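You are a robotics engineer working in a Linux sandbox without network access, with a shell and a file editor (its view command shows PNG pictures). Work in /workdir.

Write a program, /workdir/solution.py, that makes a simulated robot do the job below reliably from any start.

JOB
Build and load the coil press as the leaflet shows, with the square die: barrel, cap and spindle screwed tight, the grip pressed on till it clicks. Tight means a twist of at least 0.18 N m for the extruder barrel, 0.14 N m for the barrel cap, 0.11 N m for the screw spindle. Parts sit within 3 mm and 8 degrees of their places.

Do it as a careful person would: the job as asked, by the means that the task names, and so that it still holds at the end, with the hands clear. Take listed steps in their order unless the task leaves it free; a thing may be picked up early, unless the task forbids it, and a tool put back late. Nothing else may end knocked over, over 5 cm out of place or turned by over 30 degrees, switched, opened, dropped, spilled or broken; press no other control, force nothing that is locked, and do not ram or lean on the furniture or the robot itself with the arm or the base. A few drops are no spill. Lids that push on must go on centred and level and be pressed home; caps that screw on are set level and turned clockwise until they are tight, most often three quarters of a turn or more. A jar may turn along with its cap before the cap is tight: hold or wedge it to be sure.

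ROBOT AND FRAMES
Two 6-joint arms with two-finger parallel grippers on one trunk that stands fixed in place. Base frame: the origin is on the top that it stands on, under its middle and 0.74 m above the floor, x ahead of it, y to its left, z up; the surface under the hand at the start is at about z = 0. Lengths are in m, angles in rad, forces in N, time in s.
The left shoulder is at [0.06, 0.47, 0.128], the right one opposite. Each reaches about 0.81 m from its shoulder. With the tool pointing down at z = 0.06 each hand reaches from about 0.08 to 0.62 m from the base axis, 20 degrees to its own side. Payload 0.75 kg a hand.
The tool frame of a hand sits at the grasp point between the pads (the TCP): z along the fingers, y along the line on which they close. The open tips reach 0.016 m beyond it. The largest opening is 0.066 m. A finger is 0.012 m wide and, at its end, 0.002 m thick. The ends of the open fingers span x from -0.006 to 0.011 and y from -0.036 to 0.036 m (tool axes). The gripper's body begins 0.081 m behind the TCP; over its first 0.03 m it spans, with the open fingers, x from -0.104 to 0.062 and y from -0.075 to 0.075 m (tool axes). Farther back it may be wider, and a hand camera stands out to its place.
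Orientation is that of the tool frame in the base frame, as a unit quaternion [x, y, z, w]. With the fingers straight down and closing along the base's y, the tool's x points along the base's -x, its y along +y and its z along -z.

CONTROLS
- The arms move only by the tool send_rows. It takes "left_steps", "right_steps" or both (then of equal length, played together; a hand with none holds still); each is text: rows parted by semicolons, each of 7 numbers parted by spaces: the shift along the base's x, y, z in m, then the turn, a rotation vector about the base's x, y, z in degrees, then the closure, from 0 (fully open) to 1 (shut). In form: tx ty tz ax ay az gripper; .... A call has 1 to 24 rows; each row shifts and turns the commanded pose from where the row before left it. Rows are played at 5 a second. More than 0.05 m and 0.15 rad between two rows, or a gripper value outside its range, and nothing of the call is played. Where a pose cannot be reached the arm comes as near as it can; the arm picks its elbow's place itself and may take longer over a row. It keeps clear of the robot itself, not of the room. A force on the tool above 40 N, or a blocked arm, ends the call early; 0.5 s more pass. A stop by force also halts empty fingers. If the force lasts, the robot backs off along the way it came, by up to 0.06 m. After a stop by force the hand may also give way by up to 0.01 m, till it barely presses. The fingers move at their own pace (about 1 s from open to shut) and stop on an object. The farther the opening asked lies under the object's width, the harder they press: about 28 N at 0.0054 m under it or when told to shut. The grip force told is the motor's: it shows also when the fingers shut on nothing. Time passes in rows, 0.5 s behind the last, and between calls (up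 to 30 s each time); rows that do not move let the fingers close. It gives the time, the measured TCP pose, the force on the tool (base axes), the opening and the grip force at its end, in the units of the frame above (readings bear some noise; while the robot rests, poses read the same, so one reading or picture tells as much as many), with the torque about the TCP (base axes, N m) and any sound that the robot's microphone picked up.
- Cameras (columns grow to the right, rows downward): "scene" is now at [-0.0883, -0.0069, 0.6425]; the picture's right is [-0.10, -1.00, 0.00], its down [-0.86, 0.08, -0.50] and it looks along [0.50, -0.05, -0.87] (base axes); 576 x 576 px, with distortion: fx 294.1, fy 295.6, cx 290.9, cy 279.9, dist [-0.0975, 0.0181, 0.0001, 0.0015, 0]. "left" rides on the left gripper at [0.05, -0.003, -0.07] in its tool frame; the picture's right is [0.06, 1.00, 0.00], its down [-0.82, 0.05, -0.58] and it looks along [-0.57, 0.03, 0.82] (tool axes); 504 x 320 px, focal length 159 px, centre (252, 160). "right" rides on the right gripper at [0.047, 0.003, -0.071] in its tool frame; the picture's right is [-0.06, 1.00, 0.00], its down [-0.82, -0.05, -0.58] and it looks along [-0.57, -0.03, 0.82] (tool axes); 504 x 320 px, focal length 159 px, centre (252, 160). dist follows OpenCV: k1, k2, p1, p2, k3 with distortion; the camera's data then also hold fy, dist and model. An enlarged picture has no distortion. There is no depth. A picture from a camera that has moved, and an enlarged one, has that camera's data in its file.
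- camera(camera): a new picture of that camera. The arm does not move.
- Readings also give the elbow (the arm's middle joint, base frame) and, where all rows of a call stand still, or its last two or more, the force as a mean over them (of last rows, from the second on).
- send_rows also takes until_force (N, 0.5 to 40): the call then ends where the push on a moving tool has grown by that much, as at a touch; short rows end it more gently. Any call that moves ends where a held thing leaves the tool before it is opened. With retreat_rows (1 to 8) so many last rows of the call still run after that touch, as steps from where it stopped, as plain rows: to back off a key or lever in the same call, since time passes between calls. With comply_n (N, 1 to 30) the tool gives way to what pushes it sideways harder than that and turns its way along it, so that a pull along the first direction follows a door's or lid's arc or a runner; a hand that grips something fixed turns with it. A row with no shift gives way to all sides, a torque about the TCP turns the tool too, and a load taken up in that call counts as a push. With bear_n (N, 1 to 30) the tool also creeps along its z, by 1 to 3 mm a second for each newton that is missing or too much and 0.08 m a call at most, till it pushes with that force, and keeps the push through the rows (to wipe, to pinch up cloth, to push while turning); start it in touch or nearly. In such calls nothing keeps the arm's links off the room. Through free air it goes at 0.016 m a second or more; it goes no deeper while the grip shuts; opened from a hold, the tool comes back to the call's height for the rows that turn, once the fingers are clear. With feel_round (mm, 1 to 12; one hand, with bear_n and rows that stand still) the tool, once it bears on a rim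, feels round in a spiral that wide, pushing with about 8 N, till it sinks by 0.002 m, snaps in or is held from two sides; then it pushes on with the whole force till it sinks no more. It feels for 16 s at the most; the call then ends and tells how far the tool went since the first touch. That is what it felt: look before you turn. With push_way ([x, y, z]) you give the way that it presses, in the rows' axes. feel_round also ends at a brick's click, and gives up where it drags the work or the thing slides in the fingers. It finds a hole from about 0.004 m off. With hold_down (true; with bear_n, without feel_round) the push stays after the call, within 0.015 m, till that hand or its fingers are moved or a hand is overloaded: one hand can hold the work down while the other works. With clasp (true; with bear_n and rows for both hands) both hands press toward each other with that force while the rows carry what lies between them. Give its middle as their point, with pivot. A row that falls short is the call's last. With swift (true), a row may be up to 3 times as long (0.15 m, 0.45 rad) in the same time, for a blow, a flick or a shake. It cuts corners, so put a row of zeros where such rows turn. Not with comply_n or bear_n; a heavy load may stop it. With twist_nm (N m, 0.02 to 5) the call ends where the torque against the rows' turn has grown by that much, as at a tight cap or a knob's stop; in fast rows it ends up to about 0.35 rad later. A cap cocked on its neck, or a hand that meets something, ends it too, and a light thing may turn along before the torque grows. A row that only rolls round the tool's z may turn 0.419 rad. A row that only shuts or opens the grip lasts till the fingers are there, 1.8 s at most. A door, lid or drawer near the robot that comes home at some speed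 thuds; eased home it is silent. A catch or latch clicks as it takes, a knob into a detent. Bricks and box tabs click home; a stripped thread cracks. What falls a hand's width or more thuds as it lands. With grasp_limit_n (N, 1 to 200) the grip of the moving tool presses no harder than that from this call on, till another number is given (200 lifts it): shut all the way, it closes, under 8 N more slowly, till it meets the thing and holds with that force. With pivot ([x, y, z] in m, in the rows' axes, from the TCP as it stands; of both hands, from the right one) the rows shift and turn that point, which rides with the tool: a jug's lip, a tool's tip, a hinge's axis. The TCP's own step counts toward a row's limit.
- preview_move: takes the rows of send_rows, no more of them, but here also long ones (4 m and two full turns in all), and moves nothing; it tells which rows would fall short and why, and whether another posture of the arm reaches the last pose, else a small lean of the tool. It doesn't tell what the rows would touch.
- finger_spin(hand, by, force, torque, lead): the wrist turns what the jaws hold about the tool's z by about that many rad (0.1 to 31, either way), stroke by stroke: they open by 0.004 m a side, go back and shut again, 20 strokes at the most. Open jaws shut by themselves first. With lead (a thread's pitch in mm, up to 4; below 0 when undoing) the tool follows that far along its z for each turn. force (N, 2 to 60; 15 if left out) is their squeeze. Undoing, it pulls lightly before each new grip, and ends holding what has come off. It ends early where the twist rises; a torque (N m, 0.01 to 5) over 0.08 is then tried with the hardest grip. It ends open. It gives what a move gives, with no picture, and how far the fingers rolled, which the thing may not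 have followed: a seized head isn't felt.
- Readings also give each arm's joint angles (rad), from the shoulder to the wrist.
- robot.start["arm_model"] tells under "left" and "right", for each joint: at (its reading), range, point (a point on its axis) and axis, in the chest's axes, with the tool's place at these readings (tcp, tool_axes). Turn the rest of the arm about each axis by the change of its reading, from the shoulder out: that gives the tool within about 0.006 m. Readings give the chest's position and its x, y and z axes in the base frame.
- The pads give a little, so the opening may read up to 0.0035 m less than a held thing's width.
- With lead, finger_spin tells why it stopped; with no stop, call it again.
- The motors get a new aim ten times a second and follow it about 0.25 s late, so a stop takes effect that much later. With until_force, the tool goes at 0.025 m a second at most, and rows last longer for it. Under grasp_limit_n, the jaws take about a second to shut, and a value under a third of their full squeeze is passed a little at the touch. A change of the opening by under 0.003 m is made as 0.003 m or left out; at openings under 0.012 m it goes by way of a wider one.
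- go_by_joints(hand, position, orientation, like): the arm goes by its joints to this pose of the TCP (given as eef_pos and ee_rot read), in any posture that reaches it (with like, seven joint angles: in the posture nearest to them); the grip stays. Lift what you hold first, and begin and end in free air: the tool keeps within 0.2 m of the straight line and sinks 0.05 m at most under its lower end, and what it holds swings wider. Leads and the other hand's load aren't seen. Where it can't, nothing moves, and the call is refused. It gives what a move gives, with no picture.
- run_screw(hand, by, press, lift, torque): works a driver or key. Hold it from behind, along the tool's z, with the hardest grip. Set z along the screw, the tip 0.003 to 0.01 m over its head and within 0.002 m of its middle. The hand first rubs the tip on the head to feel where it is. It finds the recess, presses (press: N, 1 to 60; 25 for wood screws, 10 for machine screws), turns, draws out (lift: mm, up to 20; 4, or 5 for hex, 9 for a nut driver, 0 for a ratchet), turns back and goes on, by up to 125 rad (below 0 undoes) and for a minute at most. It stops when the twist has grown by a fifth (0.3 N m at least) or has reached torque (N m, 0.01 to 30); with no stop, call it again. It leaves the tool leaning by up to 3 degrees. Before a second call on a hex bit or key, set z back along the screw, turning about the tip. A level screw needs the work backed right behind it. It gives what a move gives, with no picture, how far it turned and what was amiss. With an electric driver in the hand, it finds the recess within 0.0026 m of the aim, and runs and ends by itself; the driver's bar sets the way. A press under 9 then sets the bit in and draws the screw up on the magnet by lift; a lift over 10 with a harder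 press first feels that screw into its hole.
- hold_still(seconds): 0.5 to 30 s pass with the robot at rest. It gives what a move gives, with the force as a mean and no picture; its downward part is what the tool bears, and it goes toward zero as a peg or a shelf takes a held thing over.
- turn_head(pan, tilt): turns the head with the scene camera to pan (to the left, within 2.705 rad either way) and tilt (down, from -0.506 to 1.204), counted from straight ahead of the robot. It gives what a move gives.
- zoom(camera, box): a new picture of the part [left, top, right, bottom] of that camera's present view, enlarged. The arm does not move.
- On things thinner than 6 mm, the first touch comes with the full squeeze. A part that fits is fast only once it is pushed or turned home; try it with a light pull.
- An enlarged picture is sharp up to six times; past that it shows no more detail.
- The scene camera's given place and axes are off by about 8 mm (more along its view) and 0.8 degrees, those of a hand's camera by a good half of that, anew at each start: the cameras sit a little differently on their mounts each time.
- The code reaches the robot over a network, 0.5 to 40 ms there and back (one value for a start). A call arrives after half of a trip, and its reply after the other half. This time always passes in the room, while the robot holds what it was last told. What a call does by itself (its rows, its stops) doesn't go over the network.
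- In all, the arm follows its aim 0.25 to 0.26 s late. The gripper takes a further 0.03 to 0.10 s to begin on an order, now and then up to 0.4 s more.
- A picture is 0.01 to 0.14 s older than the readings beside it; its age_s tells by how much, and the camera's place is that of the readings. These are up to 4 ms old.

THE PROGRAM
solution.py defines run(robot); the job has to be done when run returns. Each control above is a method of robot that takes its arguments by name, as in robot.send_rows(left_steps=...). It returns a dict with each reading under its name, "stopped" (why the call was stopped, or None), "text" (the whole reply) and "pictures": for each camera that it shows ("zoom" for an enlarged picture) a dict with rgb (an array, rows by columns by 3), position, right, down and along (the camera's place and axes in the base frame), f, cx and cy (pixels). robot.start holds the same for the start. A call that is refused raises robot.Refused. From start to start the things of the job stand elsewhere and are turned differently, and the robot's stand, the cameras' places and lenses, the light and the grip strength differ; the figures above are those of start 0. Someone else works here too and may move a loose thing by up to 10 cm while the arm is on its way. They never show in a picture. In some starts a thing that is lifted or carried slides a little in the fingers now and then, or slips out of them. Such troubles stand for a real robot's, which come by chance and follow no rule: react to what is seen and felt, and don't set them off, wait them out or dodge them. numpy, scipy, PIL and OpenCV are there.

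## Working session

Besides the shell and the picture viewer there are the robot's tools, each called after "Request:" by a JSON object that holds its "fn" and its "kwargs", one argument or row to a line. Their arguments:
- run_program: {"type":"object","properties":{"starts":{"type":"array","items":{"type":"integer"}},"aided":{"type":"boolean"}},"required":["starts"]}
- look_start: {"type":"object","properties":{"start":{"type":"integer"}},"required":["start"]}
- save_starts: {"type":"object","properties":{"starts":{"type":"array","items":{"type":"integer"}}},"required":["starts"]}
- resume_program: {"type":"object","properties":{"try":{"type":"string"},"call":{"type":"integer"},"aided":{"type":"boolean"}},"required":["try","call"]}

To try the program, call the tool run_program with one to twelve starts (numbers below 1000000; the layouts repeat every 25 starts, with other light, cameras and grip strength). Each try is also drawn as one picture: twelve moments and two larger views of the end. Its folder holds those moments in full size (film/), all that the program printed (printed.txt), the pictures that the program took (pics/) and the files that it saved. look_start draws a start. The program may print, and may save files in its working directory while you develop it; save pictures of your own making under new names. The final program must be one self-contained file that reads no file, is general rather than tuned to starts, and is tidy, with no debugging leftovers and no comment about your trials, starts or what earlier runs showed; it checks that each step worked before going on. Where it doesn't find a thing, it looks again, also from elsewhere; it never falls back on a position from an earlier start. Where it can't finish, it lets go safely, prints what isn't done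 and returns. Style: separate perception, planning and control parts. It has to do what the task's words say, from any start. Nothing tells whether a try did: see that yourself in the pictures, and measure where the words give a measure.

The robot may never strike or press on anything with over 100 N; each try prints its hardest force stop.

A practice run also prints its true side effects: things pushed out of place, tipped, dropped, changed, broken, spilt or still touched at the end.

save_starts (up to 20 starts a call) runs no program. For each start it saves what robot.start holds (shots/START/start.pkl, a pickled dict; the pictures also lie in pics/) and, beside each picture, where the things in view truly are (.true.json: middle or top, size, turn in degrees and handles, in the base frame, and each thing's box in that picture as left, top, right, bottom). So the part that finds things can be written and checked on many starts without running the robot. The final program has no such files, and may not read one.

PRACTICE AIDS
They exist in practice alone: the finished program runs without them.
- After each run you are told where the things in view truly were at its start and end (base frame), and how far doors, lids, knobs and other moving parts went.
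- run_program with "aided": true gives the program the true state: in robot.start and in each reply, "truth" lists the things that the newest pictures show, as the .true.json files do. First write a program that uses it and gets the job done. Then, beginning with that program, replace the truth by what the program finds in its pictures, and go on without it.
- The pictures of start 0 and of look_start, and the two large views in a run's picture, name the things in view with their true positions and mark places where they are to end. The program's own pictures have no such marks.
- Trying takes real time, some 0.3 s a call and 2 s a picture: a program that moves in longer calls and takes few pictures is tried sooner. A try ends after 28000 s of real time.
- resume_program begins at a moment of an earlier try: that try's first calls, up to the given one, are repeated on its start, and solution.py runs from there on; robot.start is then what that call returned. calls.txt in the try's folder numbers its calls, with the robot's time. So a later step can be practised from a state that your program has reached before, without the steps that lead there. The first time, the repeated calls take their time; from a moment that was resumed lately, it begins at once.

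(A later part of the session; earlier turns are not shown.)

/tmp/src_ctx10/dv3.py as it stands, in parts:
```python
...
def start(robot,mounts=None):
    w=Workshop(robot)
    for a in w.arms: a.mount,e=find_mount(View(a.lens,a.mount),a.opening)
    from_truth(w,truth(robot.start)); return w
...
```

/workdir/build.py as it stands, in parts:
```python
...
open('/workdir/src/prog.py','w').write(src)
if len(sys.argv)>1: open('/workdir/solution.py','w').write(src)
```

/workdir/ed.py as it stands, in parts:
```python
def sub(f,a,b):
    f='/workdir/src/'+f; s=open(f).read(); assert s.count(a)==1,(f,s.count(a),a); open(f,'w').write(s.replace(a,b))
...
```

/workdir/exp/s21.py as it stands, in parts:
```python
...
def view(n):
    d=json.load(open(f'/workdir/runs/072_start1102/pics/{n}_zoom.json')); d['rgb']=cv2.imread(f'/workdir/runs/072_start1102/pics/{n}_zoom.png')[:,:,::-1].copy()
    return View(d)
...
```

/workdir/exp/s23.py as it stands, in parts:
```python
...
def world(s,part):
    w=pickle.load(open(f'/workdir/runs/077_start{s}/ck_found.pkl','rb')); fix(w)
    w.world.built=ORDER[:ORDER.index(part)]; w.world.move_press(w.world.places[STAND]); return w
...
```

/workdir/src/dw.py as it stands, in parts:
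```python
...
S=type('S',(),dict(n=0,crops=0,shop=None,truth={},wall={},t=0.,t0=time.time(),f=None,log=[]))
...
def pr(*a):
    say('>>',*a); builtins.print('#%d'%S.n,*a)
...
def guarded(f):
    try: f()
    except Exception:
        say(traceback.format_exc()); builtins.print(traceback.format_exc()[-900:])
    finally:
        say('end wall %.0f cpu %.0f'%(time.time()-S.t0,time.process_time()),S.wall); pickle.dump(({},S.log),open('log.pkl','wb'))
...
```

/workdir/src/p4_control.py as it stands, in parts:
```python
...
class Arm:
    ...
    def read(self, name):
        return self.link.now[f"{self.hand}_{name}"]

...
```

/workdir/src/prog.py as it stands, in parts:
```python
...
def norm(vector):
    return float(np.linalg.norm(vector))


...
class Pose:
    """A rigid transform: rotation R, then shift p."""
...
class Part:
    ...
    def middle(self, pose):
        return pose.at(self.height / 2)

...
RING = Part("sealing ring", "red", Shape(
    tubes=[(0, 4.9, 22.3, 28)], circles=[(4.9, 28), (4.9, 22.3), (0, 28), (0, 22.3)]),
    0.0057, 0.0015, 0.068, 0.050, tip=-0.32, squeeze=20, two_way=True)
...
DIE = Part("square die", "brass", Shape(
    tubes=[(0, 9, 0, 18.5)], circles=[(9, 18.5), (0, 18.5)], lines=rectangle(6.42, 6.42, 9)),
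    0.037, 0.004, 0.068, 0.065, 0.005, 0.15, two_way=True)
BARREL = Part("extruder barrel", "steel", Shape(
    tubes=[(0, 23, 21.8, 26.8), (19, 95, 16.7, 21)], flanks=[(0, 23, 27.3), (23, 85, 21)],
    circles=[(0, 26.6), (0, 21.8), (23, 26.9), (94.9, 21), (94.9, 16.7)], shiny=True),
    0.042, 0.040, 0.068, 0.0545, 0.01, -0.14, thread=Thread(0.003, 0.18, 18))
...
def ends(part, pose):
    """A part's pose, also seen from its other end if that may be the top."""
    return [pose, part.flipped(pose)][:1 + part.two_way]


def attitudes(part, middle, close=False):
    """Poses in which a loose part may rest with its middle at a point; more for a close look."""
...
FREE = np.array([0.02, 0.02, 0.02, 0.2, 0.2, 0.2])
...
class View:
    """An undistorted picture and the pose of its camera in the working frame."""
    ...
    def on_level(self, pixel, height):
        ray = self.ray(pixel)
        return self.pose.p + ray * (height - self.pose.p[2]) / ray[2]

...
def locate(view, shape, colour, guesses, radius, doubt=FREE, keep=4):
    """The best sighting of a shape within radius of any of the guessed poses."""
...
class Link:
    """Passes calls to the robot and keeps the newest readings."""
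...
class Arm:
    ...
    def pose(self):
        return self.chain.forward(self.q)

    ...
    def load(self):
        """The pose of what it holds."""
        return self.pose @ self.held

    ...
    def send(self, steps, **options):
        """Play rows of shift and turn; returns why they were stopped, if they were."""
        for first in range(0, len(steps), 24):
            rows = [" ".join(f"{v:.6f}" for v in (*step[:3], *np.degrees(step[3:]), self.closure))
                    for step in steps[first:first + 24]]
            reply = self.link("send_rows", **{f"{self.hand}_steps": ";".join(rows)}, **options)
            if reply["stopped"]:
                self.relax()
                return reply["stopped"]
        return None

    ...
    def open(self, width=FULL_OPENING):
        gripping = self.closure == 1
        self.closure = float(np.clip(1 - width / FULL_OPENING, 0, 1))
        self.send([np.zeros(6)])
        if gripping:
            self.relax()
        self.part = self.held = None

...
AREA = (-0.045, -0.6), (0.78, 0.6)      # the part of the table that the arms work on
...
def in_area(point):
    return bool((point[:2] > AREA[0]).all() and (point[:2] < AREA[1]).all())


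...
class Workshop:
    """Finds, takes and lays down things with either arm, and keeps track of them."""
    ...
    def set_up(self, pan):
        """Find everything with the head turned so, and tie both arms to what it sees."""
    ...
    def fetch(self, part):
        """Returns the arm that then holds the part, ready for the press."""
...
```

View /workdir/runs/079_start1125/film.png

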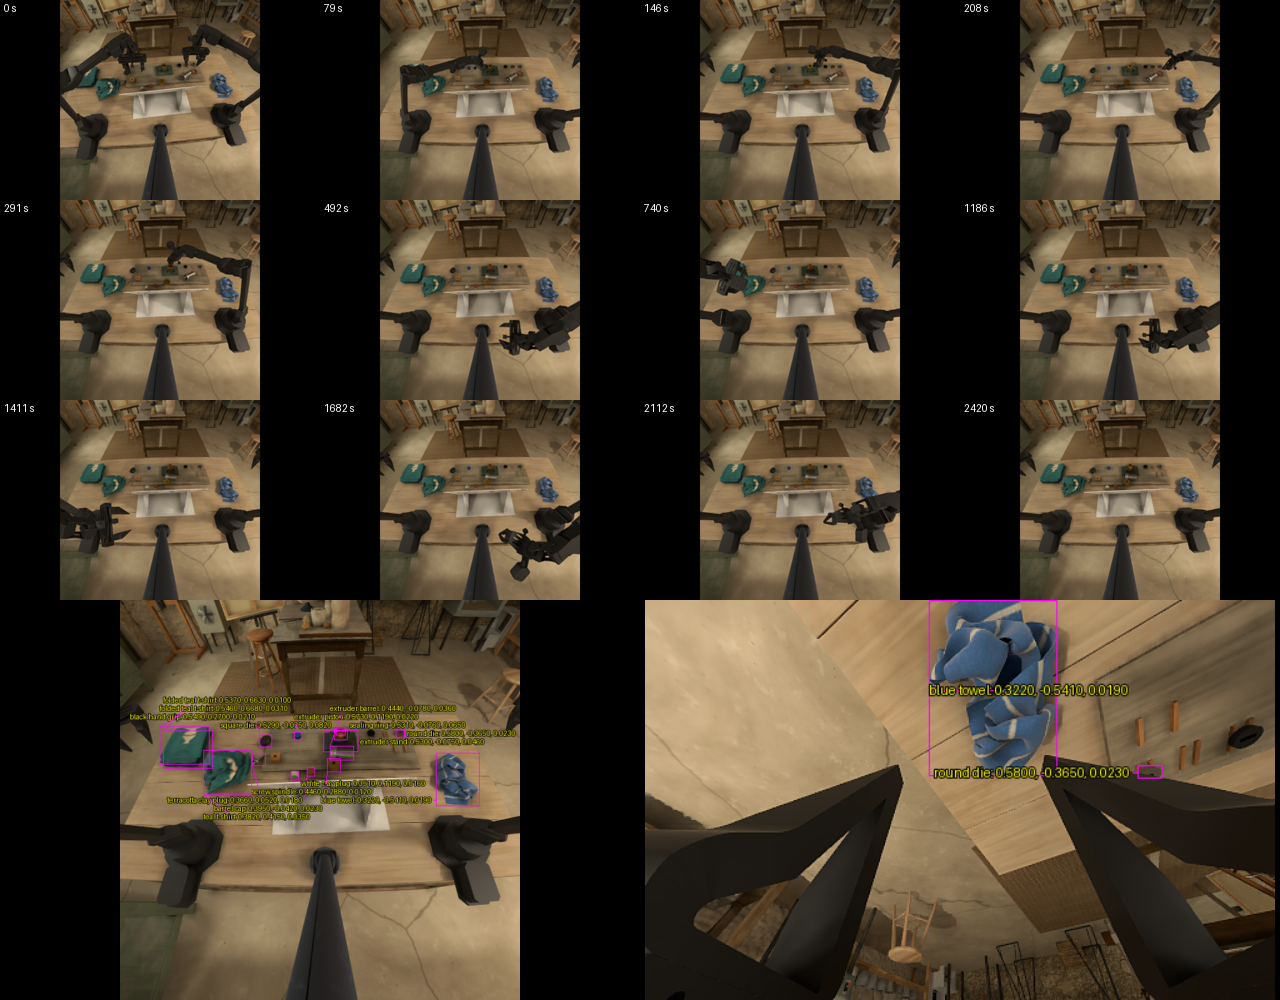

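View /workdir/runs/079_start1134/film.png

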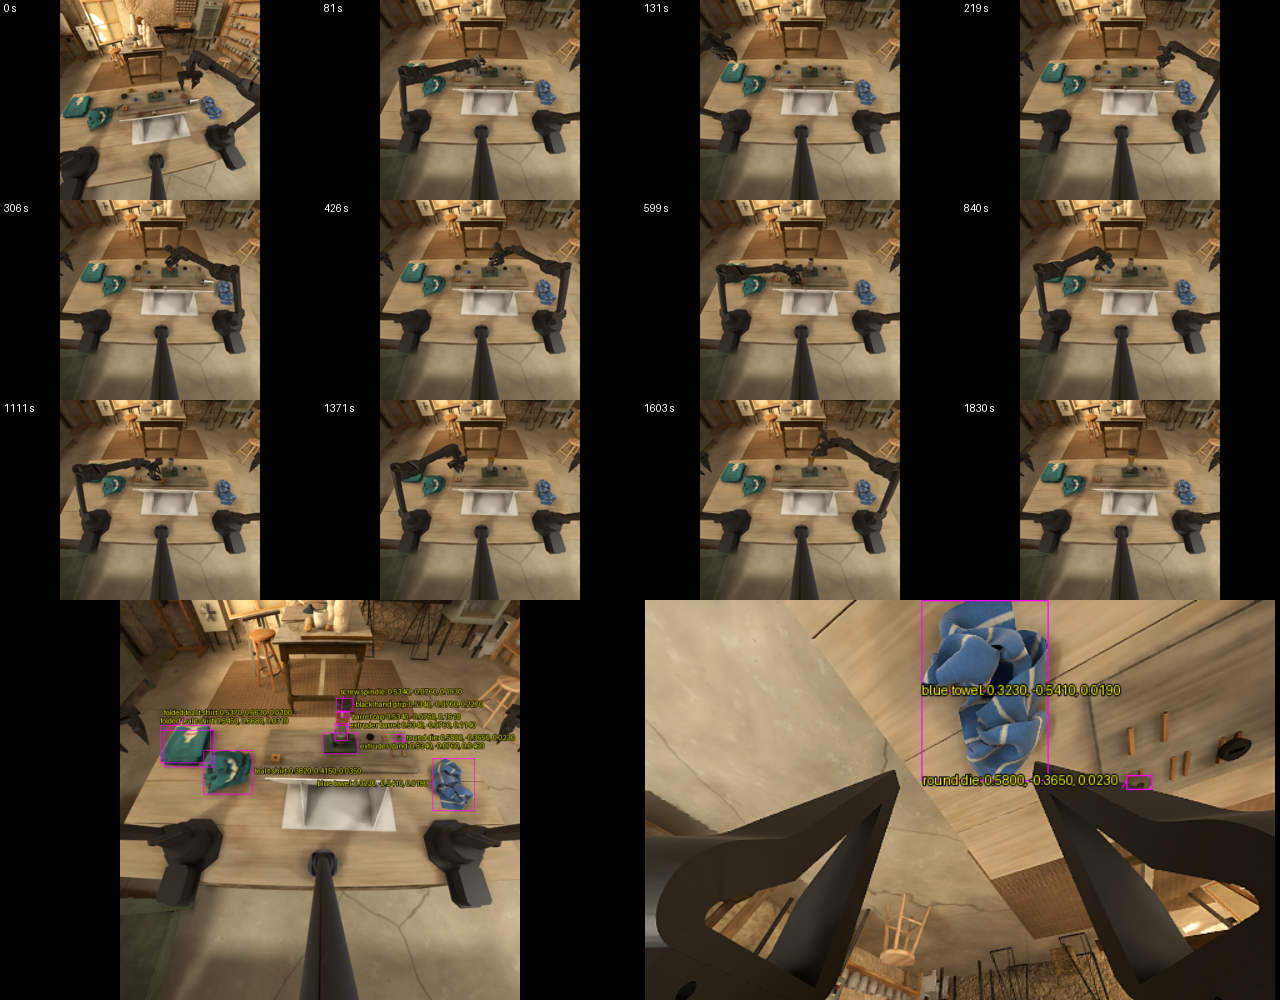

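```bash
cd /workdir; awk 'NR>=150 && NR<=260' runs/079_start1125/calls.txt | tr '\n' ';' | sed 's/ s / /g; s/send_rows/r/g'; echo; cat pm.py; ls runs/079_start1125/pics/*.png | wc -l; python - <<'E'
import json,glob,numpy as np
for f in sorted(glob.glob('/workdir/runs/079_start1125/pics/*.json'))[90:200]:
    d=json.load(open(f)); print(f.split('/')[-1][:8],np.round(d['position'],2),end='; ')
E
```

```text
150 360.3 zoom;151 360.4 zoom;152 360.4 zoom;153 360.4 zoom;154 360.5 zoom;155 360.5 zoom;156 391.2 r;157 398.6 r;158 403.9 r;159 409.2 r;160 414.0 r;161 414.0 zoom;162 416.6 zoom;163 434.5 r;164 440.8 r;165 446.1 r;166 451.5 r;167 456.2 r;168 466.8 r;169 472.1 r;170 477.4 r;171 482.7 r;172 484.7 r;173 484.7 zoom;174 487.5 zoom;175 492.3 zoom;176 496.9 zoom;177 527.6 r;178 535.5 r;179 540.9 r;180 546.2 r;181 551.7 r;182 556.0 r;183 565.9 r;184 571.3 r;185 576.6 r;186 581.7 r;187 581.7 zoom;188 609.6 r;189 616.8 r;190 622.1 r;191 627.5 r;192 632.6 r;193 642.5 r;194 647.8 r;195 653.1 r;196 658.4 r;197 658.5 zoom;198 661.9 zoom;199 667.1 zoom;200 672.0 zoom;201 702.7 r;202 709.9 r;203 715.2 r;204 720.5 r;205 725.8 r;206 727.5 r;207 734.5 r;208 739.8 r;209 745.2 r;210 750.1 r;211 750.1 zoom;212 773.7 r;213 780.2 r;214 785.5 r;215 790.8 r;216 795.7 r;217 805.1 r;218 810.4 r;219 815.7 r;220 821.0 r;221 823.0 r;222 823.0 zoom;223 825.1 zoom;224 828.6 zoom;225 831.9 zoom;226 862.6 r;227 869.9 r;228 875.2 r;229 880.5 r;230 885.9 r;231 890.2 r;232 896.6 r;233 901.9 r;234 907.2 r;235 912.1 r;236 912.2 zoom;237 914.0 zoom;238 918.0 zoom;239 921.3 zoom;240 947.4 r;241 953.7 r;242 959.0 r;243 964.3 r;244 969.2 r;245 978.1 r;246 983.4 r;247 988.7 r;248 994.0 r;249 995.2 r;250 995.2 zoom;251 997.5 zoom;252 1001.1 zoom;253 1004.7 zoom;254 1035.4 r;255 1042.8 r;256 1048.2 r;257 1053.5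 r;258 1058.8 r;259 1061.7 r;260 1068.3 r;
import cv2,sys,numpy as np,glob
run=sys.argv[1]
ims=[]
for i in sys.argv[2:]:
    f=glob.glob(f'/workdir/runs/{run}/pics/{int(i):03d}_*.png')[0]
    im=cv2.imread(f); k=min(504/im.shape[1],320/im.shape[0]); im=cv2.resize(im,None,fx=k,fy=k,interpolation=cv2.INTER_AREA)
    c=np.zeros((320,504,3),np.uint8); c[:im.shape[0],:im.shape[1]]=im
    cv2.putText(c,i,(3,15),0,0.5,(0,255,255),1); ims.append(c)
while len(ims)%3: ims.append(ims[0]*0)
cv2.imwrite('/workdir/view/a.png',np.vstack([np.hstack(ims[i:i+3]) for i in range(0,len(ims),3)]))
156
350_zoom [-0.07 -0.08  0.21]; 352_zoom [-0.06 -0.13  0.27]; 356_zoom [ 0.02 -0.1   0.2 ]; 357_zoom [ 0.02 -0.1   0.2 ]; 369_zoom [-0.06  0.08  0.21]; 370_zoom [-0.06  0.08  0.2 ]; 381_zoom [-0.04 -0.14  0.27]; 382_zoom [-0.04 -0.14  0.27]; 383_zoom [-0.04 -0.14  0.27]; 384_zoom [-0.04 -0.14  0.27]; 394_zoom [-0.05  0.09  0.2 ]; 406_zoom [-0.05 -0.14  0.27]; 407_zoom [-0.05 -0.14  0.27]; 408_zoom [-0.05 -0.14  0.27]; 409_zoom [-0.05 -0.14  0.27]; 411_zoom [-0.04 -0.16  0.25]; 412_zoom [-0.04 -0.16  0.25]; 413_zoom [-0.04 -0.16  0.25]; 414_zoom [-0.04 -0.16  0.25]; 426_zoom [-0.06  0.09  0.21]; 437_zoom [-0.05 -0.16  0.26]; 447_zoom [-0.05  0.09  0.21]; 448_zoom [-0.05  0.09  0.21]; 459_zoom [-0.05 -0.16  0.25]; 460_zoom [-0.05 -0.16  0.25]; 461_zoom [-0.05 -0.16  0.25]; 462_zoom [-0.05 -0.16  0.25]; 474_zoom [-0.06  0.09  0.21]; 485_zoom [-0.05 -0.16  0.25]; 486_zoom [-0.05 -0.16  0.25]; 487_zoom [-0.05 -0.16  0.25]; 488_zoom [-0.05 -0.16  0.25]; 491_zoom [ 0.07 -0.17  0.25]; 492_zoom [ 0.07 -0.17  0.25]; 493_zoom [ 0.07 -0.17  0.25]; 494_zoom [ 0.07 -0.17  0.25]; 499_zoom [-0.09 -0.    0.64]; 500_zoom [-0.09 -0.    0.64]; 501_zoom [-0.09 -0.    0.64]; 502_zoom [-0.09 -0.    0.64]; 503_zoom [-0.09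 -0.    0.64]; 504_zoom [-0.09 -0.    0.64]; 509_zoom [ 0.04 -0.19  0.25]; 521_zoom [-0.03  0.17  0.16]; 522_zoom [-0.03  0.17  0.16]; 523_zoom [-0.03  0.17  0.16]; 524_zoom [-0.03  0.17  0.16]; 526_zoom [-0.04  0.18  0.11]; 527_zoom [-0.04  0.18  0.11]; 528_zoom [-0.04  0.18  0.11]; 529_zoom [-0.04  0.18  0.11]; 535_zoom [-0.09 -0.    0.64]; 536_zoom [-0.09 -0.    0.64]; 537_zoom [-0.09 -0.    0.64]; 538_zoom [-0.09 -0.    0.64]; 539_zoom [-0.09 -0.    0.64]; 540_zoom [-0.09 -0.    0.64]; 546_zoom [ 0.04 -0.19  0.25]; 554_zoom [0.04 0.45 0.43]; 555_zoom [0.04 0.45 0.43]; 556_zoom [0.04 0.45 0.43]; 557_zoom [0.04 0.45 0.43]; 560_zoom [0.04 0.45 0.43]; 561_zoom [0.04 0.45 0.43]; 562_zoom [0.04 0.45 0.43]; 563_zoom [0.04 0.45 0.43]; 
```

```bash
cd /workdir; grep -n "def find_parts" -A42 src/p2_vision.py; grep -n "def neighbours" -A12 src/p3_planning.py; grep -n "MAST" src/p[0-9]_*.py
```

```text
389:def find_parts(view, parts, floor, refuted=()):
390-    """Sightings of loose parts in a view, other than the (part, point) pairs known to be false.
391-
392-    The parts that stand out most claim their places first and are then hidden.
393-    """
394-    found, steel = {}, [BARREL, SPINDLE, ROUND_DIE]
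395-    tinted = [part for part in parts if part not in steel]
396-    for some, least in [(tinted, 0.5), *(([part], 0.4) for part in steel), (parts, 0.3)]:
397-        sightings = [(part, seen) for part in some if part in parts and part not in found
398-                     for seen in scan(view, part, floor)]
399-        for part, seen in sorted(sightings, key=lambda pair: -pair[1].score):
400-            if (part not in found and seen.score > least
401-                    and view.shows(view.project(seen.pose(part.shape.core))).mean() > 0.5
402-                    and all(other is not part or norm(part.middle(seen.pose) - point) > 0.02
403-                            for other, point in refuted)):
404-                found[part] = seen
405-                view.hide_body(part.shape, seen.pose, 1)
406-    return found
407-
408-
409-def find_flat(view, shape, point, radius, step=0.06):
410-    """A sighting of a shape that stands flat within radius of a point, turned any way."""
411-    guesses = [Pose(rot_z(yaw), point) for yaw in np.arange(0, np.pi, step)]
412-    return locate(view, shape, None, guesses, radius, FLAT, keep=8)
413-
414-
415-def find_board(coarse, fine, point):
416-    """The board in overhead views, whose scale is off by as much as the camera's height is."""
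417-    def nearer(place, share):
418-        return share * (coarse.pose.p - place)
419-
420-    def in_the_open(pose):
421-        return coarse.shows(coarse.project(pose(0.6 * BOARD.shape.hull))).mean()
422-
423-    fits = []
424-    for scale in (-0.05, -0.025, 0, 0.025, 0.05):
425-        rough = find_flat(coarse, BOARD.shape, point + nearer(point, scale), 0.33).pose
426-        guesses = [rough.turned(rot_z(yaw), rough.p).shifted(nearer(rough.p, share))
427-                   for share in np.arange(-0.025, 0.026, 0.0125) for yaw in (-0.03, 0, 0.03)]
428-        slid = sorted((slide_to_match(coarse, BOARD.shape, None, guess, 0.06) for guess in guesses),
429-                      key=lambda match: -match[0])
430-        fits += [locate(coarse, BOARD.shape, None, [pose], 0, LEVEL).pose for _, pose in slid[:3]]
431-    return max((locate(fine, BOARD.shape, None, [pose], 0.005, UPRIGHT) for pose in fits),
145:    def neighbours(self, part, gap):
146-        """The small things that are less than a gap away from a loose part."""
147-        outline = self.places[part](part.shape.hull)
148-        return [other for other, pose in self.places.items()
149-                if other in ORDER + BYSTANDERS and other not in [part, *self.built]
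150-                and other.shape.distance(pose.inv(outline)).min() < gap]
151-
152-    def may_lean(self, part, pose):
153-        """Whether rails, the board's edge or a thing next to it could prop a part up."""
154-        outline = pose(part.shape.hull)
155-        spheres = np.column_stack([outline, np.zeros(len(outline))])
156-        at_edge = self.floor(outline, 0.004).max() > self.floor(outline, -0.004).min()
157-        return part in RAILS or at_edge or self.clearance(spheres, [part, BOARD], False) < 0.003
src/p1_models.py:252:MAST = Part("camera mast", None, Shape(tubes=[(0, 700, 0, 30), (0, 40, 0, 52)]))
src/p5_job.py:47:        self.world.places[MAST] = Pose()
```

```bash
cd /workdir; ls runs/079_start1125/pics/*.png | sed 's/.*\///; s/_zoom.png//' | tr '\n' ' ' | cut -c1-420; echo; python pm.py 079_start1125 150 151 152 153 154 155 161 162 173 187 499 500 2>&1 | tail -3 ; sed -n 128,150p runs/079_start1125/calls.txt | tr '\n' ';'
```

```text
000_left.png 000_right.png 000_scene.png 002_scene.png 009 010 011 012 013 014 015 017 018 019 020 021 025 026 032 035 037 043 046 048 055 056 062 066 068 072 074 077 080 081 086 093 097 099 118 125 129 133 138 140 143 151 157 160 161 165 171 172 178 179 180 181 182 183 191 192 205 206 207 209 222 234 235 236 237 250 263 264 265 266 278 279 280 282 294 295 296 297 309 310 311 323 335 347 348 349 350 352 356 357 369 3

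    f=glob.glob(f'/workdir/runs/{run}/pics/{int(i):03d}_*.png')[0]
      ~~~~~~~~~~~~~~~~~~~~~~~~~~~~~~~~~~~~~~~~~~~~~~~~~~~~~~~~~^^^
IndexError: list index out of range
128 304.8 s send_rows;129 305.7 s send_rows;130 308.7 s send_rows;131 308.7 s zoom;132 312.3 s send_rows;133 316.2 s send_rows;134 316.3 s zoom;135 319.5 s zoom;136 326.9 s send_rows;137 332.1 s send_rows;138 332.2 s zoom;139 334.8 s send_rows;140 335.7 s send_rows;141 336.7 s send_rows;142 338.1 s send_rows;143 339.6 s send_rows;144 339.6 s zoom;145 341.0 s zoom;146 350.7 s send_rows;147 352.2 s send_rows;148 357.6 s send_rows;149 360.3 s send_rows;150 360.3 s zoom;
```

```bash
cd /workdir; python pm.py 079_start1125 178 179 180 181 182 183 191 192 205 222 250 499
```

```text
(no output)
```

View /workdir/view/a.png

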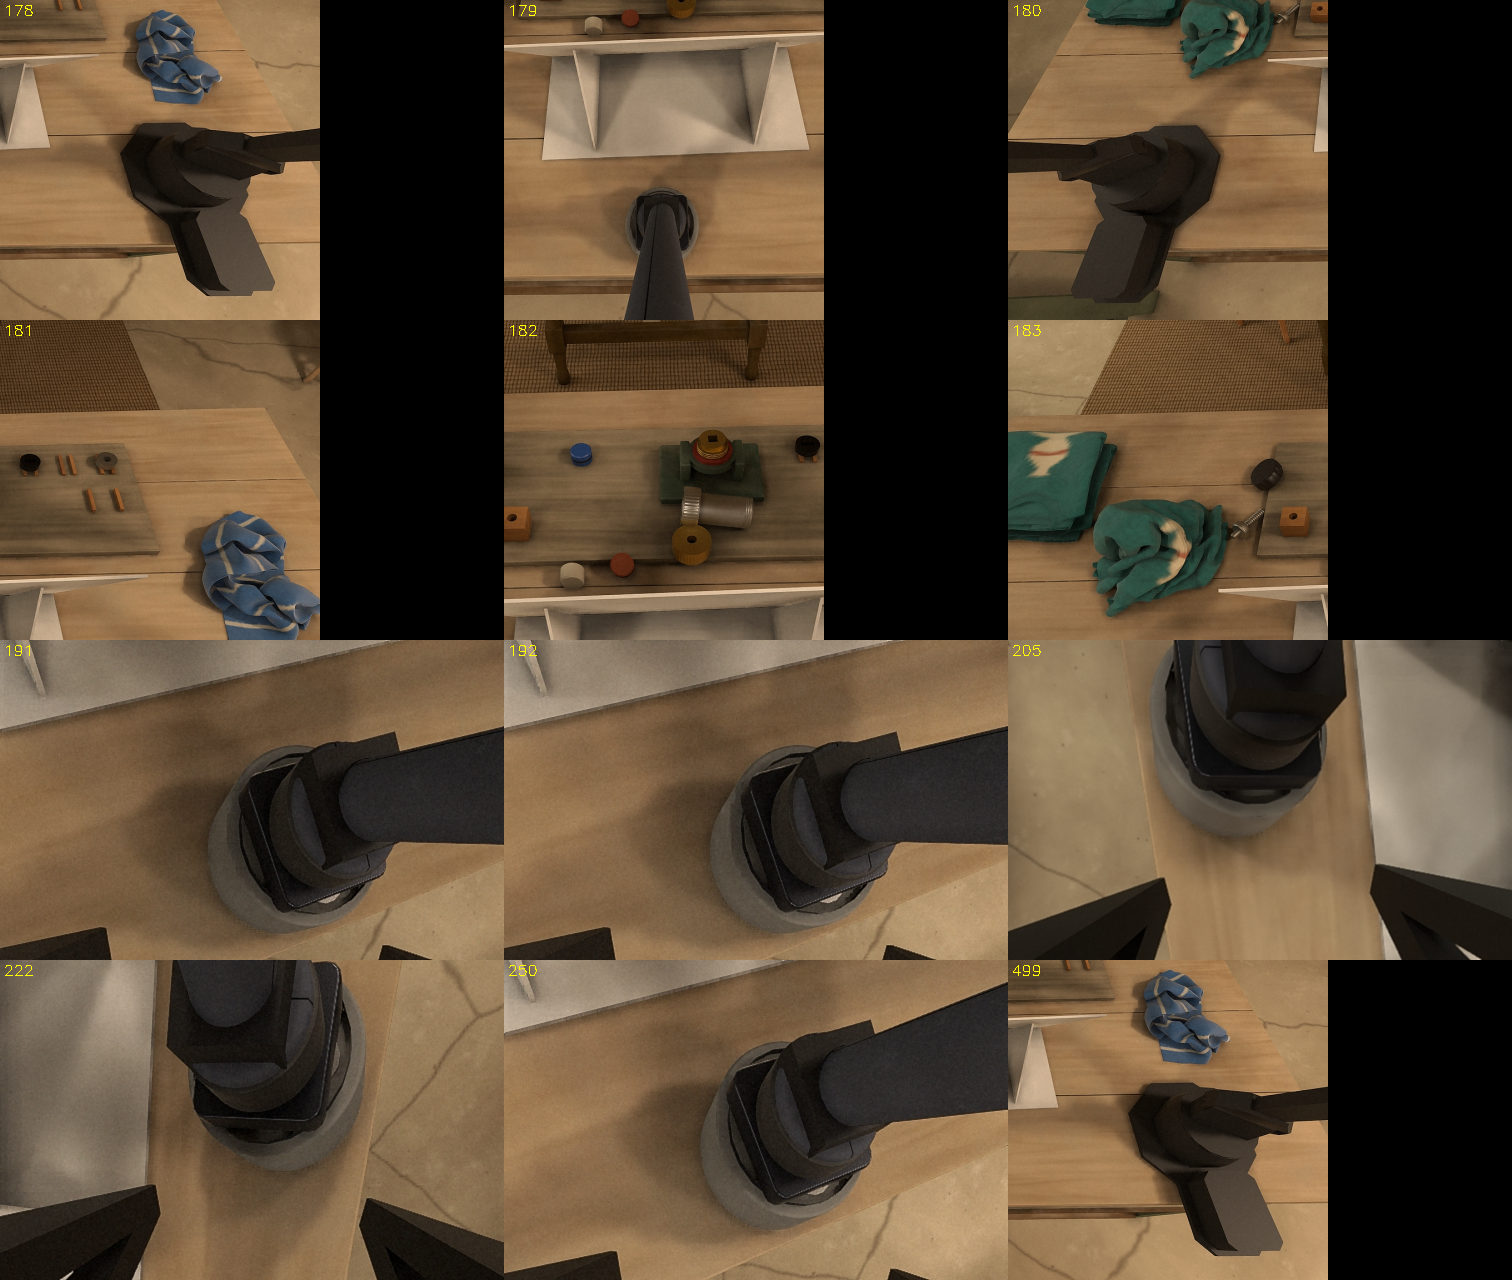

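```bash
cd /workdir; for d in runs/079_start11*; do echo $d $(stat -c '%w' $d | cut -c12-19) $(stat -c '%y' $d/pics/000_scene.png | cut -c12-19) $(stat -c '%y' $d/film.png | cut -c12-19); done; nproc; grep -n "in_area" src/p[0-9]_*.py; grep -n "def scan" -A32 src/p2_vision.py
```

```text
runs/079_start1125 12:49:30 00:00:00 00:00:00
runs/079_start1126 12:48:57 00:00:00 00:00:00
runs/079_start1128 12:48:57 00:00:00 00:00:00
runs/079_start1130 12:48:57 00:00:00 00:00:00
runs/079_start1132 12:49:14 00:00:00 00:00:00
runs/079_start1134 12:49:15 00:00:00 00:00:00
runs/079_start1136 12:49:11 00:00:00 00:00:00
runs/079_start1139 12:49:31 00:00:00 00:00:00
runs/079_start1142 12:48:57 00:00:00 00:00:00
runs/079_start1145 12:49:15 00:00:00 00:00:00
runs/079_start1147 12:49:33 00:00:00 00:00:00
runs/079_start1149 12:49:27 00:00:00 00:00:00
2
src/p5_job.py:11:def in_area(point):
src/p5_job.py:176:                    if seen.sure and in_area(part.middle(seen.pose)):
src/p5_job.py:241:        if not (seen.sure and in_area(part.middle(seen.pose))):
364:def scan(view, part, floor):
365-    """The likeliest sightings of a loose part in a view; floor gives the support's height."""
366-    rise = min(part.height, part.width) / 2 + 0.008 * (part.height < 0.01)
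367-    size = max(part.width, 0.036) / view.pixel_size(view.on_level(view.size / 2, 0))
368-    dull = part.colour in ("steel", "white")
369-    matches = []
370-    for pixel in peaks(view, part.colour, size, 20 if dull else 5):
371-        ground = floor(view.on_level(pixel, rise))
372-        middle, on_side = (view.on_level(pixel, ground + up) for up in (rise, part.width / 2))
373-        if view.ray(pixel)[2] < -0.3:
374-            matches += [slide_to_match(view, part.shape, part.colour,
375-                                       guess.shifted((guess.axis[2] < 0.5) * (on_side - middle)),
376-                                       max(0.5 * part.height, 0.025))
377-                        for guess in attitudes(part, middle)]
378-    groups = []
379-    for _, pose in sorted(matches, key=lambda match: -match[0]):
380-        near = [group for group in groups if part.apart(pose, group[0]) < 0.025]
381-        if near:
382-            near[0].append(pose)
383-        elif len(groups) < 3 + dull:
384-            groups.append([pose])
385-    return [locate(view, part.shape, part.colour, group[:10 if dull else 4], 0, RESTING)
386-            for group in groups]
387-
388-
389-def find_parts(view, parts, floor, refuted=()):
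390-    """Sightings of loose parts in a view, other than the (part, point) pairs known to be false.
391-
392-    The parts that stand out most claim their places first and are then hidden.
393-    """
394-    found, steel = {}, [BARREL, SPINDLE, ROUND_DIE]
395-    tinted = [part for part in parts if part not in steel]
396-    for some, least in [(tinted, 0.5), *(([part], 0.4) for part in steel), (parts, 0.3)]:
```

```bash
cd /workdir; cat > /tmp/ph.py <<'E'
import sys,json,cv2,numpy as np
sys.path.insert(0,'/workdir/src')
from prog import *
def view(n):
    d=json.load(open(f'/workdir/runs/079_start1125/pics/{n}_zoom.json'))
    d={k:(np.array(v) if isinstance(v,list) else v) for k,v in d.items()}
    d['rgb']=cv2.imread(f'/workdir/runs/079_start1125/pics/{n}_zoom.png')[:,:,::-1].copy()
    return View(d)
for n in sys.argv[1:]:
    v=view(n); m=v.on_level(v.size/2,0.025)
    print(n,'looks at',np.round(m,3),end=' ')
    s=locate(v,BARREL.shape,BARREL.colour,attitudes(BARREL,m,True),0.03,FREE)
    print('fit',np.round(BARREL.middle(s.pose),3),s.sure,round(s.score,2),flush=True)
E
(timeout 40 python /tmp/ph.py 191 222 250 & timeout 40 python /tmp/ph.py 205 234 509; wait)
```

```text
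205 looks at [ 0.015 -0.029  0.025] fit [0.023 0.007 0.015] False 0.38
191 looks at [0.037 0.038 0.025] fit [0.02  0.016 0.031] True 0.43
234 looks at [ 0.024 -0.019  0.025] fit [ 0.022 -0.001  0.024] False 0.37
222 looks at [0.019 0.035 0.025] fit [0.028 0.012 0.024] True 0.42
509 looks at [ 0.012 -0.121  0.025] fit [-0.001 -0.104  0.073] False 0.21
250 looks at [0.023 0.034 0.025] fit [0.029 0.018 0.025] True 0.43
```

```bash
cd /workdir; cat > /tmp/e.py <<'E'
from ed import *
sub('p5_job.py','''def in_area(point):
    return bool((point[:2] > AREA[0]).all() and (point[:2] < AREA[1]).all())
''','''def in_area(point):
    """Whether a loose part could lie at a point: on the table, and not in the mast's foot."""
    on_table = (point[:2] > AREA[0]).all() and (point[:2] < AREA[1]).all()
    return bool(on_table and norm(point[:2]) > 0.07)
''')
E
PYTHONPATH=. python /tmp/e.py; python build.py; diff runs/sol_080.py src/prog.py; cp src/prog.py runs/sol_081.py
cat > solution.py <<'E'
import sys; sys.path.insert(0,'/workdir/src')
import dw, prog
from dw import *
_c=Link.__call__
def c(s,control,**k):
    if time.time()-S.t0>330: raise RuntimeError('wall')
    return _c(s,control,**k)
Link.__call__=c
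def run(robot):
    def go():
        w=Workshop(robot); at=w.arms[1].pose.p.copy(); w.world.built+=[RING,DIE]; w.set_up(0)
        w.last_seen[BARREL]=at; P=w.world.places.get(BARREL); pr('slip at',at,'surveyed',P and P.p)
        w.world.places[BARREL]=Pose(p=(0.03,0.03,0))
        for i in range(8):
            try:
                arm=w.fetch(BARREL); pr('FETCHED',arm.hand); break
            except Trouble as e: pr('T',e)
    guarded(go)
E
```

```text
1724c1724,1726
<     return bool((point[:2] > AREA[0]).all() and (point[:2] < AREA[1]).all())
---
>     """Whether a loose part could lie at a point: on the table, and not in the mast's foot."""
>     on_table = (point[:2] > AREA[0]).all() and (point[:2] < AREA[1]).all()
>     return bool(on_table and norm(point[:2]) > 0.07)
```

Request:
{"fn": "resume_program", "kwargs": {
  "try": "079_start1125",
  "call": 149
}}

```text
start 1125: the program ran to its end; ended at 360 s after 0 calls; force stops 0; side effects: none; picture: runs/080_start1125/film.png
truly, at the start (base frame, m): extruder stand middle [0.53, -0.075, 0.046], turned 90.0 degrees; sealing ring middle [0.49, -0.345, 0.023], turned 90.0 degrees; square die middle [0.58, -0.295, 0.023], turned 90.0 degrees; terracotta clay plug middle [0.366, 0.052, 0.018], turned -136.0 degrees; white clay plug middle [0.351, 0.119, 0.016], turned 93.0 degrees; extruder piston middle [0.573, 0.119, 0.022], turned -99.0 degrees; extruder barrel middle [0.436, -0.255, 0.037], turned -52.0 degrees; barrel cap middle [0.395, -0.042, 0.023], turned 157.0 degrees; screw spindle middle [0.446, 0.288, 0.012], turned 10.0 degrees; black hand grip middle [0.549, 0.269, 0.021], turned 152.0 degrees; coil press leaflet middle [0.207, -0.02, 0.133], turned 91.0 degrees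; strap die middle [0.58, -0.225, 0.023], turned 90.0 degrees; coil press ware board middle [0.51, -0.075, 0.02], turned 90.0 degrees; round die middle [0.58, -0.365, 0.023], turned 90.0 degrees; teal t-shirt middle [0.382, 0.415, 0.035], its own corners (two of the hem, then the upper outer ends) [[0.462, 0.409, 0.002], [0.383, 0.389, 0.001], [0.364, 0.513, 0.001], [0.442, 0.341, 0.003]], the middle of its top edge [0.289, 0.467, 0.002], 18% lying open; blue towel middle [0.322, -0.541, 0.019], its own corners [[0.266, -0.623, 0.001], [0.216, -0.476, 0.002], [0.312, -0.466, 0.029], [0.437, -0.581, 0.001]], 25% lying open
truly, at the end (base frame, m): extruder stand middle [0.53, -0.075, 0.046], turned 90.0 degrees; sealing ring middle [0.531, -0.076, 0.065], turned 70.0 degrees; square die middle [0.529, -0.075, 0.082], turned 93.0 degrees; terracotta clay plug middle [0.366, 0.052, 0.018], turned -136.0 degrees; white clay plug middle [0.351, 0.119, 0.016], turned 93.0 degrees; extruder piston middle [0.573, 0.119, 0.022], turned -99.0 degrees; extruder barrel middle [0.444, -0.078, 0.036], turned -9.0 degrees; barrel cap middle [0.395, -0.042, 0.023], turned 157.0 degrees; screw spindle middle [0.446, 0.288, 0.012], turned 10.0 degrees; black hand grip middle [0.549, 0.27, 0.021], turned 152.0 degrees; blue towel middle [0.322, -0.541, 0.019], its own corners [[0.266, -0.623, 0.001], [0.216, -0.476, 0.002], [0.312, -0.466, 0.029], [0.437, -0.581, 0.001]], 25% lying open; teal t-shirt middle [0.382, 0.415, 0.035], its own corners (two of the hem, then the upper outer ends) [[0.462, 0.409, 0.002], [0.383, 0.389, 0.001], [0.364, 0.513, 0.001], [0.442, 0.341, 0.003]], the middle of its top edge [0.289, 0.467, 0.002], 18% lying open; folded teal t-shirt middle [0.546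, 0.668, 0.031], turned 91.0 degrees; folded teal t-shirt middle [0.537, 0.663, 0.01], turned 89.0 degrees; round die middle [0.58, -0.365, 0.023], turned 90.0 degrees
Traceback (most recent call last):
  File "/workdir/src/dw.py", line 124, in guarded
    try: f()
         ~^^
  File "solution.py", line 11, in go
    w=Workshop(robot); at=w.arms[1].pose.p.copy(); w.world.built+=[RING,DIE]; w.set_up(0)
  File "/workdir/src/dw.py", line 48, in g
    t=time.process_time(); r=o(s,*a,**k)
                             ~^^^^^^^^^^
  File "/workdir/src/prog.py", line 1762, in __init__
    self.arms = [Arm(self.link, "left"), Arm(self.link, "right")]
                 ~~~^^^^^^^^^^^^^^^^^^^
  File "/workdir/src/prog.py", line 1516, in __init__
    self.lens = link.now["pictures"][hand]
                ~~~~~~~~~~~~~~~~~~~~^^^^^^
KeyError: 'left'
```

```bash
cd /workdir; f=$(ls shots/*/start.pkl | head -1); grep -n "class Link" -A16 src/p4_control.py; grep -n "class Arm" -A22 src/p4_control.py; python - <<E
s=open('/workdir/solution.py').read()
s=s.replace("        w=Workshop(robot);","        robot.start.setdefault('arm_model',pickle.load(open('/workdir/$f','rb'))['arm_model']); robot.start['pictures']={h:robot.camera(camera=h)['pictures'][h] for h in ('left','right','scene')}\n        w=Workshop(robot);")
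open('/workdir/solution.py','w').write(s)
E
```

```text
11:class Link:
12-    """Passes calls to the robot and keeps the newest readings."""
13-
14-    def __init__(self, robot):
15-        self.robot, self.now = robot, robot.start
16-
17-    def __call__(self, control, **arguments):
18-        try:
19-            reply = getattr(self.robot, control)(**arguments)
20-        except self.robot.Refused as refusal:
21-            raise Trouble(f"the robot refused: {refusal}") from refusal
22-        if "left_eef_pos" in reply:
23-            self.now = reply
24-        return reply
25-
26-
27-class Arm:
27:class Arm:
28-    """One arm with its camera. Its poses are corrected for the joints' zero errors."""
29-
30-    def __init__(self, link, hand):
31-        self.link, self.hand = link, hand
32-        self.chain = Chain(link.now, hand)
33-        self.offsets = np.zeros(6)      # true joint angles minus their readings
34-        self.shift = np.zeros(3)        # from the frame of its readings to the working frame
35-        self.slack = np.zeros(6)        # where each command stands in its dead band
36-        self.closure = 0.0
37-        self.parked = False
38-        self.lens = link.now["pictures"][hand]
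39-        given = self.read_pose.inv @ camera_pose(self.lens)
40-        self.mount = find_mount(View(self.lens, given), self.opening)
41-        self.cast = np.zeros(2)         # of its camera's colours
42-        self.part, self.held = None, None       # what it holds, and where in the tool frame
43-
44-    def read(self, name):
45-        return self.link.now[f"{self.hand}_{name}"]
46-
47-    @property
48-    def read_pose(self):
49-        return Pose(Rotation.from_quat(self.read("ee_rot")).as_matrix(), self.read("eef_pos"))
```

Request:
{"fn": "resume_program", "kwargs": {
  "try": "079_start1125",
  "call": 149
}}

```text
start 1125: the program ran to its end; ended at 884 s after 174 calls; force stops 0; side effects: extruder barrel is still touched; picture: runs/081_start1125/film.png
truly, at the start (base frame, m): extruder stand middle [0.53, -0.075, 0.046], turned 90.0 degrees; sealing ring middle [0.49, -0.345, 0.023], turned 90.0 degrees; square die middle [0.58, -0.295, 0.023], turned 90.0 degrees; terracotta clay plug middle [0.366, 0.052, 0.018], turned -136.0 degrees; white clay plug middle [0.351, 0.119, 0.016], turned 93.0 degrees; extruder piston middle [0.573, 0.119, 0.022], turned -99.0 degrees; extruder barrel middle [0.436, -0.255, 0.037], turned -52.0 degrees; barrel cap middle [0.395, -0.042, 0.023], turned 157.0 degrees; screw spindle middle [0.446, 0.288, 0.012], turned 10.0 degrees; black hand grip middle [0.549, 0.269, 0.021], turned 152.0 degrees; coil press leaflet middle [0.207, -0.02, 0.133], turned 91.0 degrees; strap die middle [0.58, -0.225, 0.023], turned 90.0 degrees; coil press ware board middle [0.51, -0.075, 0.02], turned 90.0 degrees; round die middle [0.58, -0.365, 0.023], turned 90.0 degrees; teal t-shirt middle [0.382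, 0.415, 0.035], its own corners (two of the hem, then the upper outer ends) [[0.462, 0.409, 0.002], [0.383, 0.389, 0.001], [0.364, 0.513, 0.001], [0.442, 0.341, 0.003]], the middle of its top edge [0.289, 0.467, 0.002], 18% lying open; blue towel middle [0.322, -0.541, 0.019], its own corners [[0.266, -0.623, 0.001], [0.216, -0.476, 0.002], [0.312, -0.466, 0.029], [0.437, -0.581, 0.001]], 25% lying open
truly, at the end (base frame, m): extruder stand middle [0.53, -0.075, 0.046], turned 90.0 degrees; sealing ring middle [0.531, -0.076, 0.065], turned 70.0 degrees; square die middle [0.529, -0.075, 0.082], turned 93.0 degrees; terracotta clay plug middle [0.366, 0.052, 0.018], turned -136.0 degrees; white clay plug middle [0.351, 0.119, 0.016], turned 93.0 degrees; extruder piston middle [0.573, 0.119, 0.022], turned -99.0 degrees; extruder barrel middle [0.445, -0.078, 0.076], turned -9.0 degrees; barrel cap middle [0.393, -0.042, 0.023], turned 158.0 degrees; screw spindle middle [0.446, 0.288, 0.012], turned 10.0 degrees; black hand grip middle [0.549, 0.27, 0.021], turned 152.0 degrees; coil press ware board middle [0.51, -0.075, 0.02], turned 90.0 degrees; coil press leaflet middle [0.207, -0.02, 0.133], turned 91.0 degrees; teal t-shirt middle [0.382, 0.415, 0.035], its own corners (two of the hem, then the upper outer ends) [[0.462, 0.409, 0.002], [0.383, 0.389, 0.001], [0.364, 0.513, 0.001], [0.442, 0.341, 0.003]], the middle of its top edge [0.289, 0.467, 0.002], 18% lying open; round die middle [0.58, -0.365, 0.023], turned 90.0 degrees; folded teal t-shirt middle [0.546, 0.668, 0.031], turned 91.0 degrees; folded teal t-shirt middle [0.537, 0.663, 0.01], turned 89.0 degrees
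#131 slip at [ 0.3  -0.59  0.28] surveyed [ 0.46 -0.12  0.03]
#147 T the extruder barrel is not where it was seen
#171 FETCHED right
```

```bash
cd /workdir; cp runs/sol_081.py solution.py; python -c "import solution; print('ok')"; for f in $(ls -d runs/0[3-8]*/trace.txt); do echo $(dirname $f | cut -c6-) $(grep -h "end wall" $f | cut -c1-34); done | awk '{split($1,a,"_"); n[a[1]]++; l[a[1]]=l[a[1]]" "$2"/"$6} END{for(k in n) if(n[k]<=3) print k,n[k],l[k]}' | sort | tail -30
```

```text
ok
046 1  #440/616
047 2  #990/1608 #221/304
048 1  #983/1605
052 1  #234/389
061 1  #126/126
062 1  #128/130
065 2  #92/227 #151/249
070 1  #111/277
073 2  #782/1169 #746/1128
077 2  / /
078 2  #140/253 #144/232
080 1  #0/109
081 1  #171/314
```

```bash
cd /workdir; cmp solution.py src/prog.py && echo "solution == code used in the resume test"; python - <<'E'
import json,glob,numpy as np,cv2
ims=[]
for d in sorted(glob.glob('/workdir/runs/079_start11*')):
    near=0
    for f in glob.glob(d+'/pics/*zoom.json'):
        j=json.load(open(f)); p=np.array(j['position']); a=np.array(j['along'])
        if p[2]>0.6 and abs(p[1])<0.05 and p[0]<0: continue
        if a[2]<-0.1 and np.linalg.norm((p+a*(0.02-p[2])/a[2])[:2])<0.15: near+=1
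    print(d[-4:],'hand views near the mast:',near)
    im=cv2.imread(sorted(glob.glob(d+'/film/*.png'))[-1]); h,w=im.shape[:2]
    c=im[int(.17*h):int(.5*h),int(.22*w):int(.82*w)]; c=cv2.resize(c,(600,330),interpolation=cv2.INTER_CUBIC)
    cv2.putText(c,d[-4:],(4,20),0,.7,(0,255,255),2); ims.append(c)
cv2.imwrite('/workdir/view/ends.png',np.vstack([np.hstack(ims[i:i+3]) for i in range(0,12,3)]))
E
grep -n -i -E "\bopen\(\"|pickle|truth|imwrite|debug|todo|start [0-9]|trial|earlier run" solution.py; grep -n "^import\|^from" solution.py; awk 'length>100' solution.py | wc -l; sed -n 1,9p solution.py
```

```text
solution == code used in the resume test
1125 hand views near the mast: 75
1126 hand views near the mast: 0
1128 hand views near the mast: 0
1130 hand views near the mast: 0
1132 hand views near the mast: 0
1134 hand views near the mast: 0
1136 hand views near the mast: 0
1139 hand views near the mast: 0
1142 hand views near the mast: 0
1145 hand views near the mast: 0
1147 hand views near the mast: 0
1149 hand views near the mast: 0
6:from dataclasses import dataclass, replace
7:from functools import cached_property
8:from itertools import product, tee
10:import cv2
11:import numpy as np
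12:from scipy.optimize import least_squares, minimize
13:from scipy.spatial.transform import Rotation
0
"""Builds and loads the coil press as its leaflet shows.

Parts of this file: geometry, part models, perception, planning, control, the job.
Lengths are in m and angles in rad, except in the part models, which are in mm.
"""
from dataclasses import dataclass, replace
from functools import cached_property
from itertools import product, tee
```

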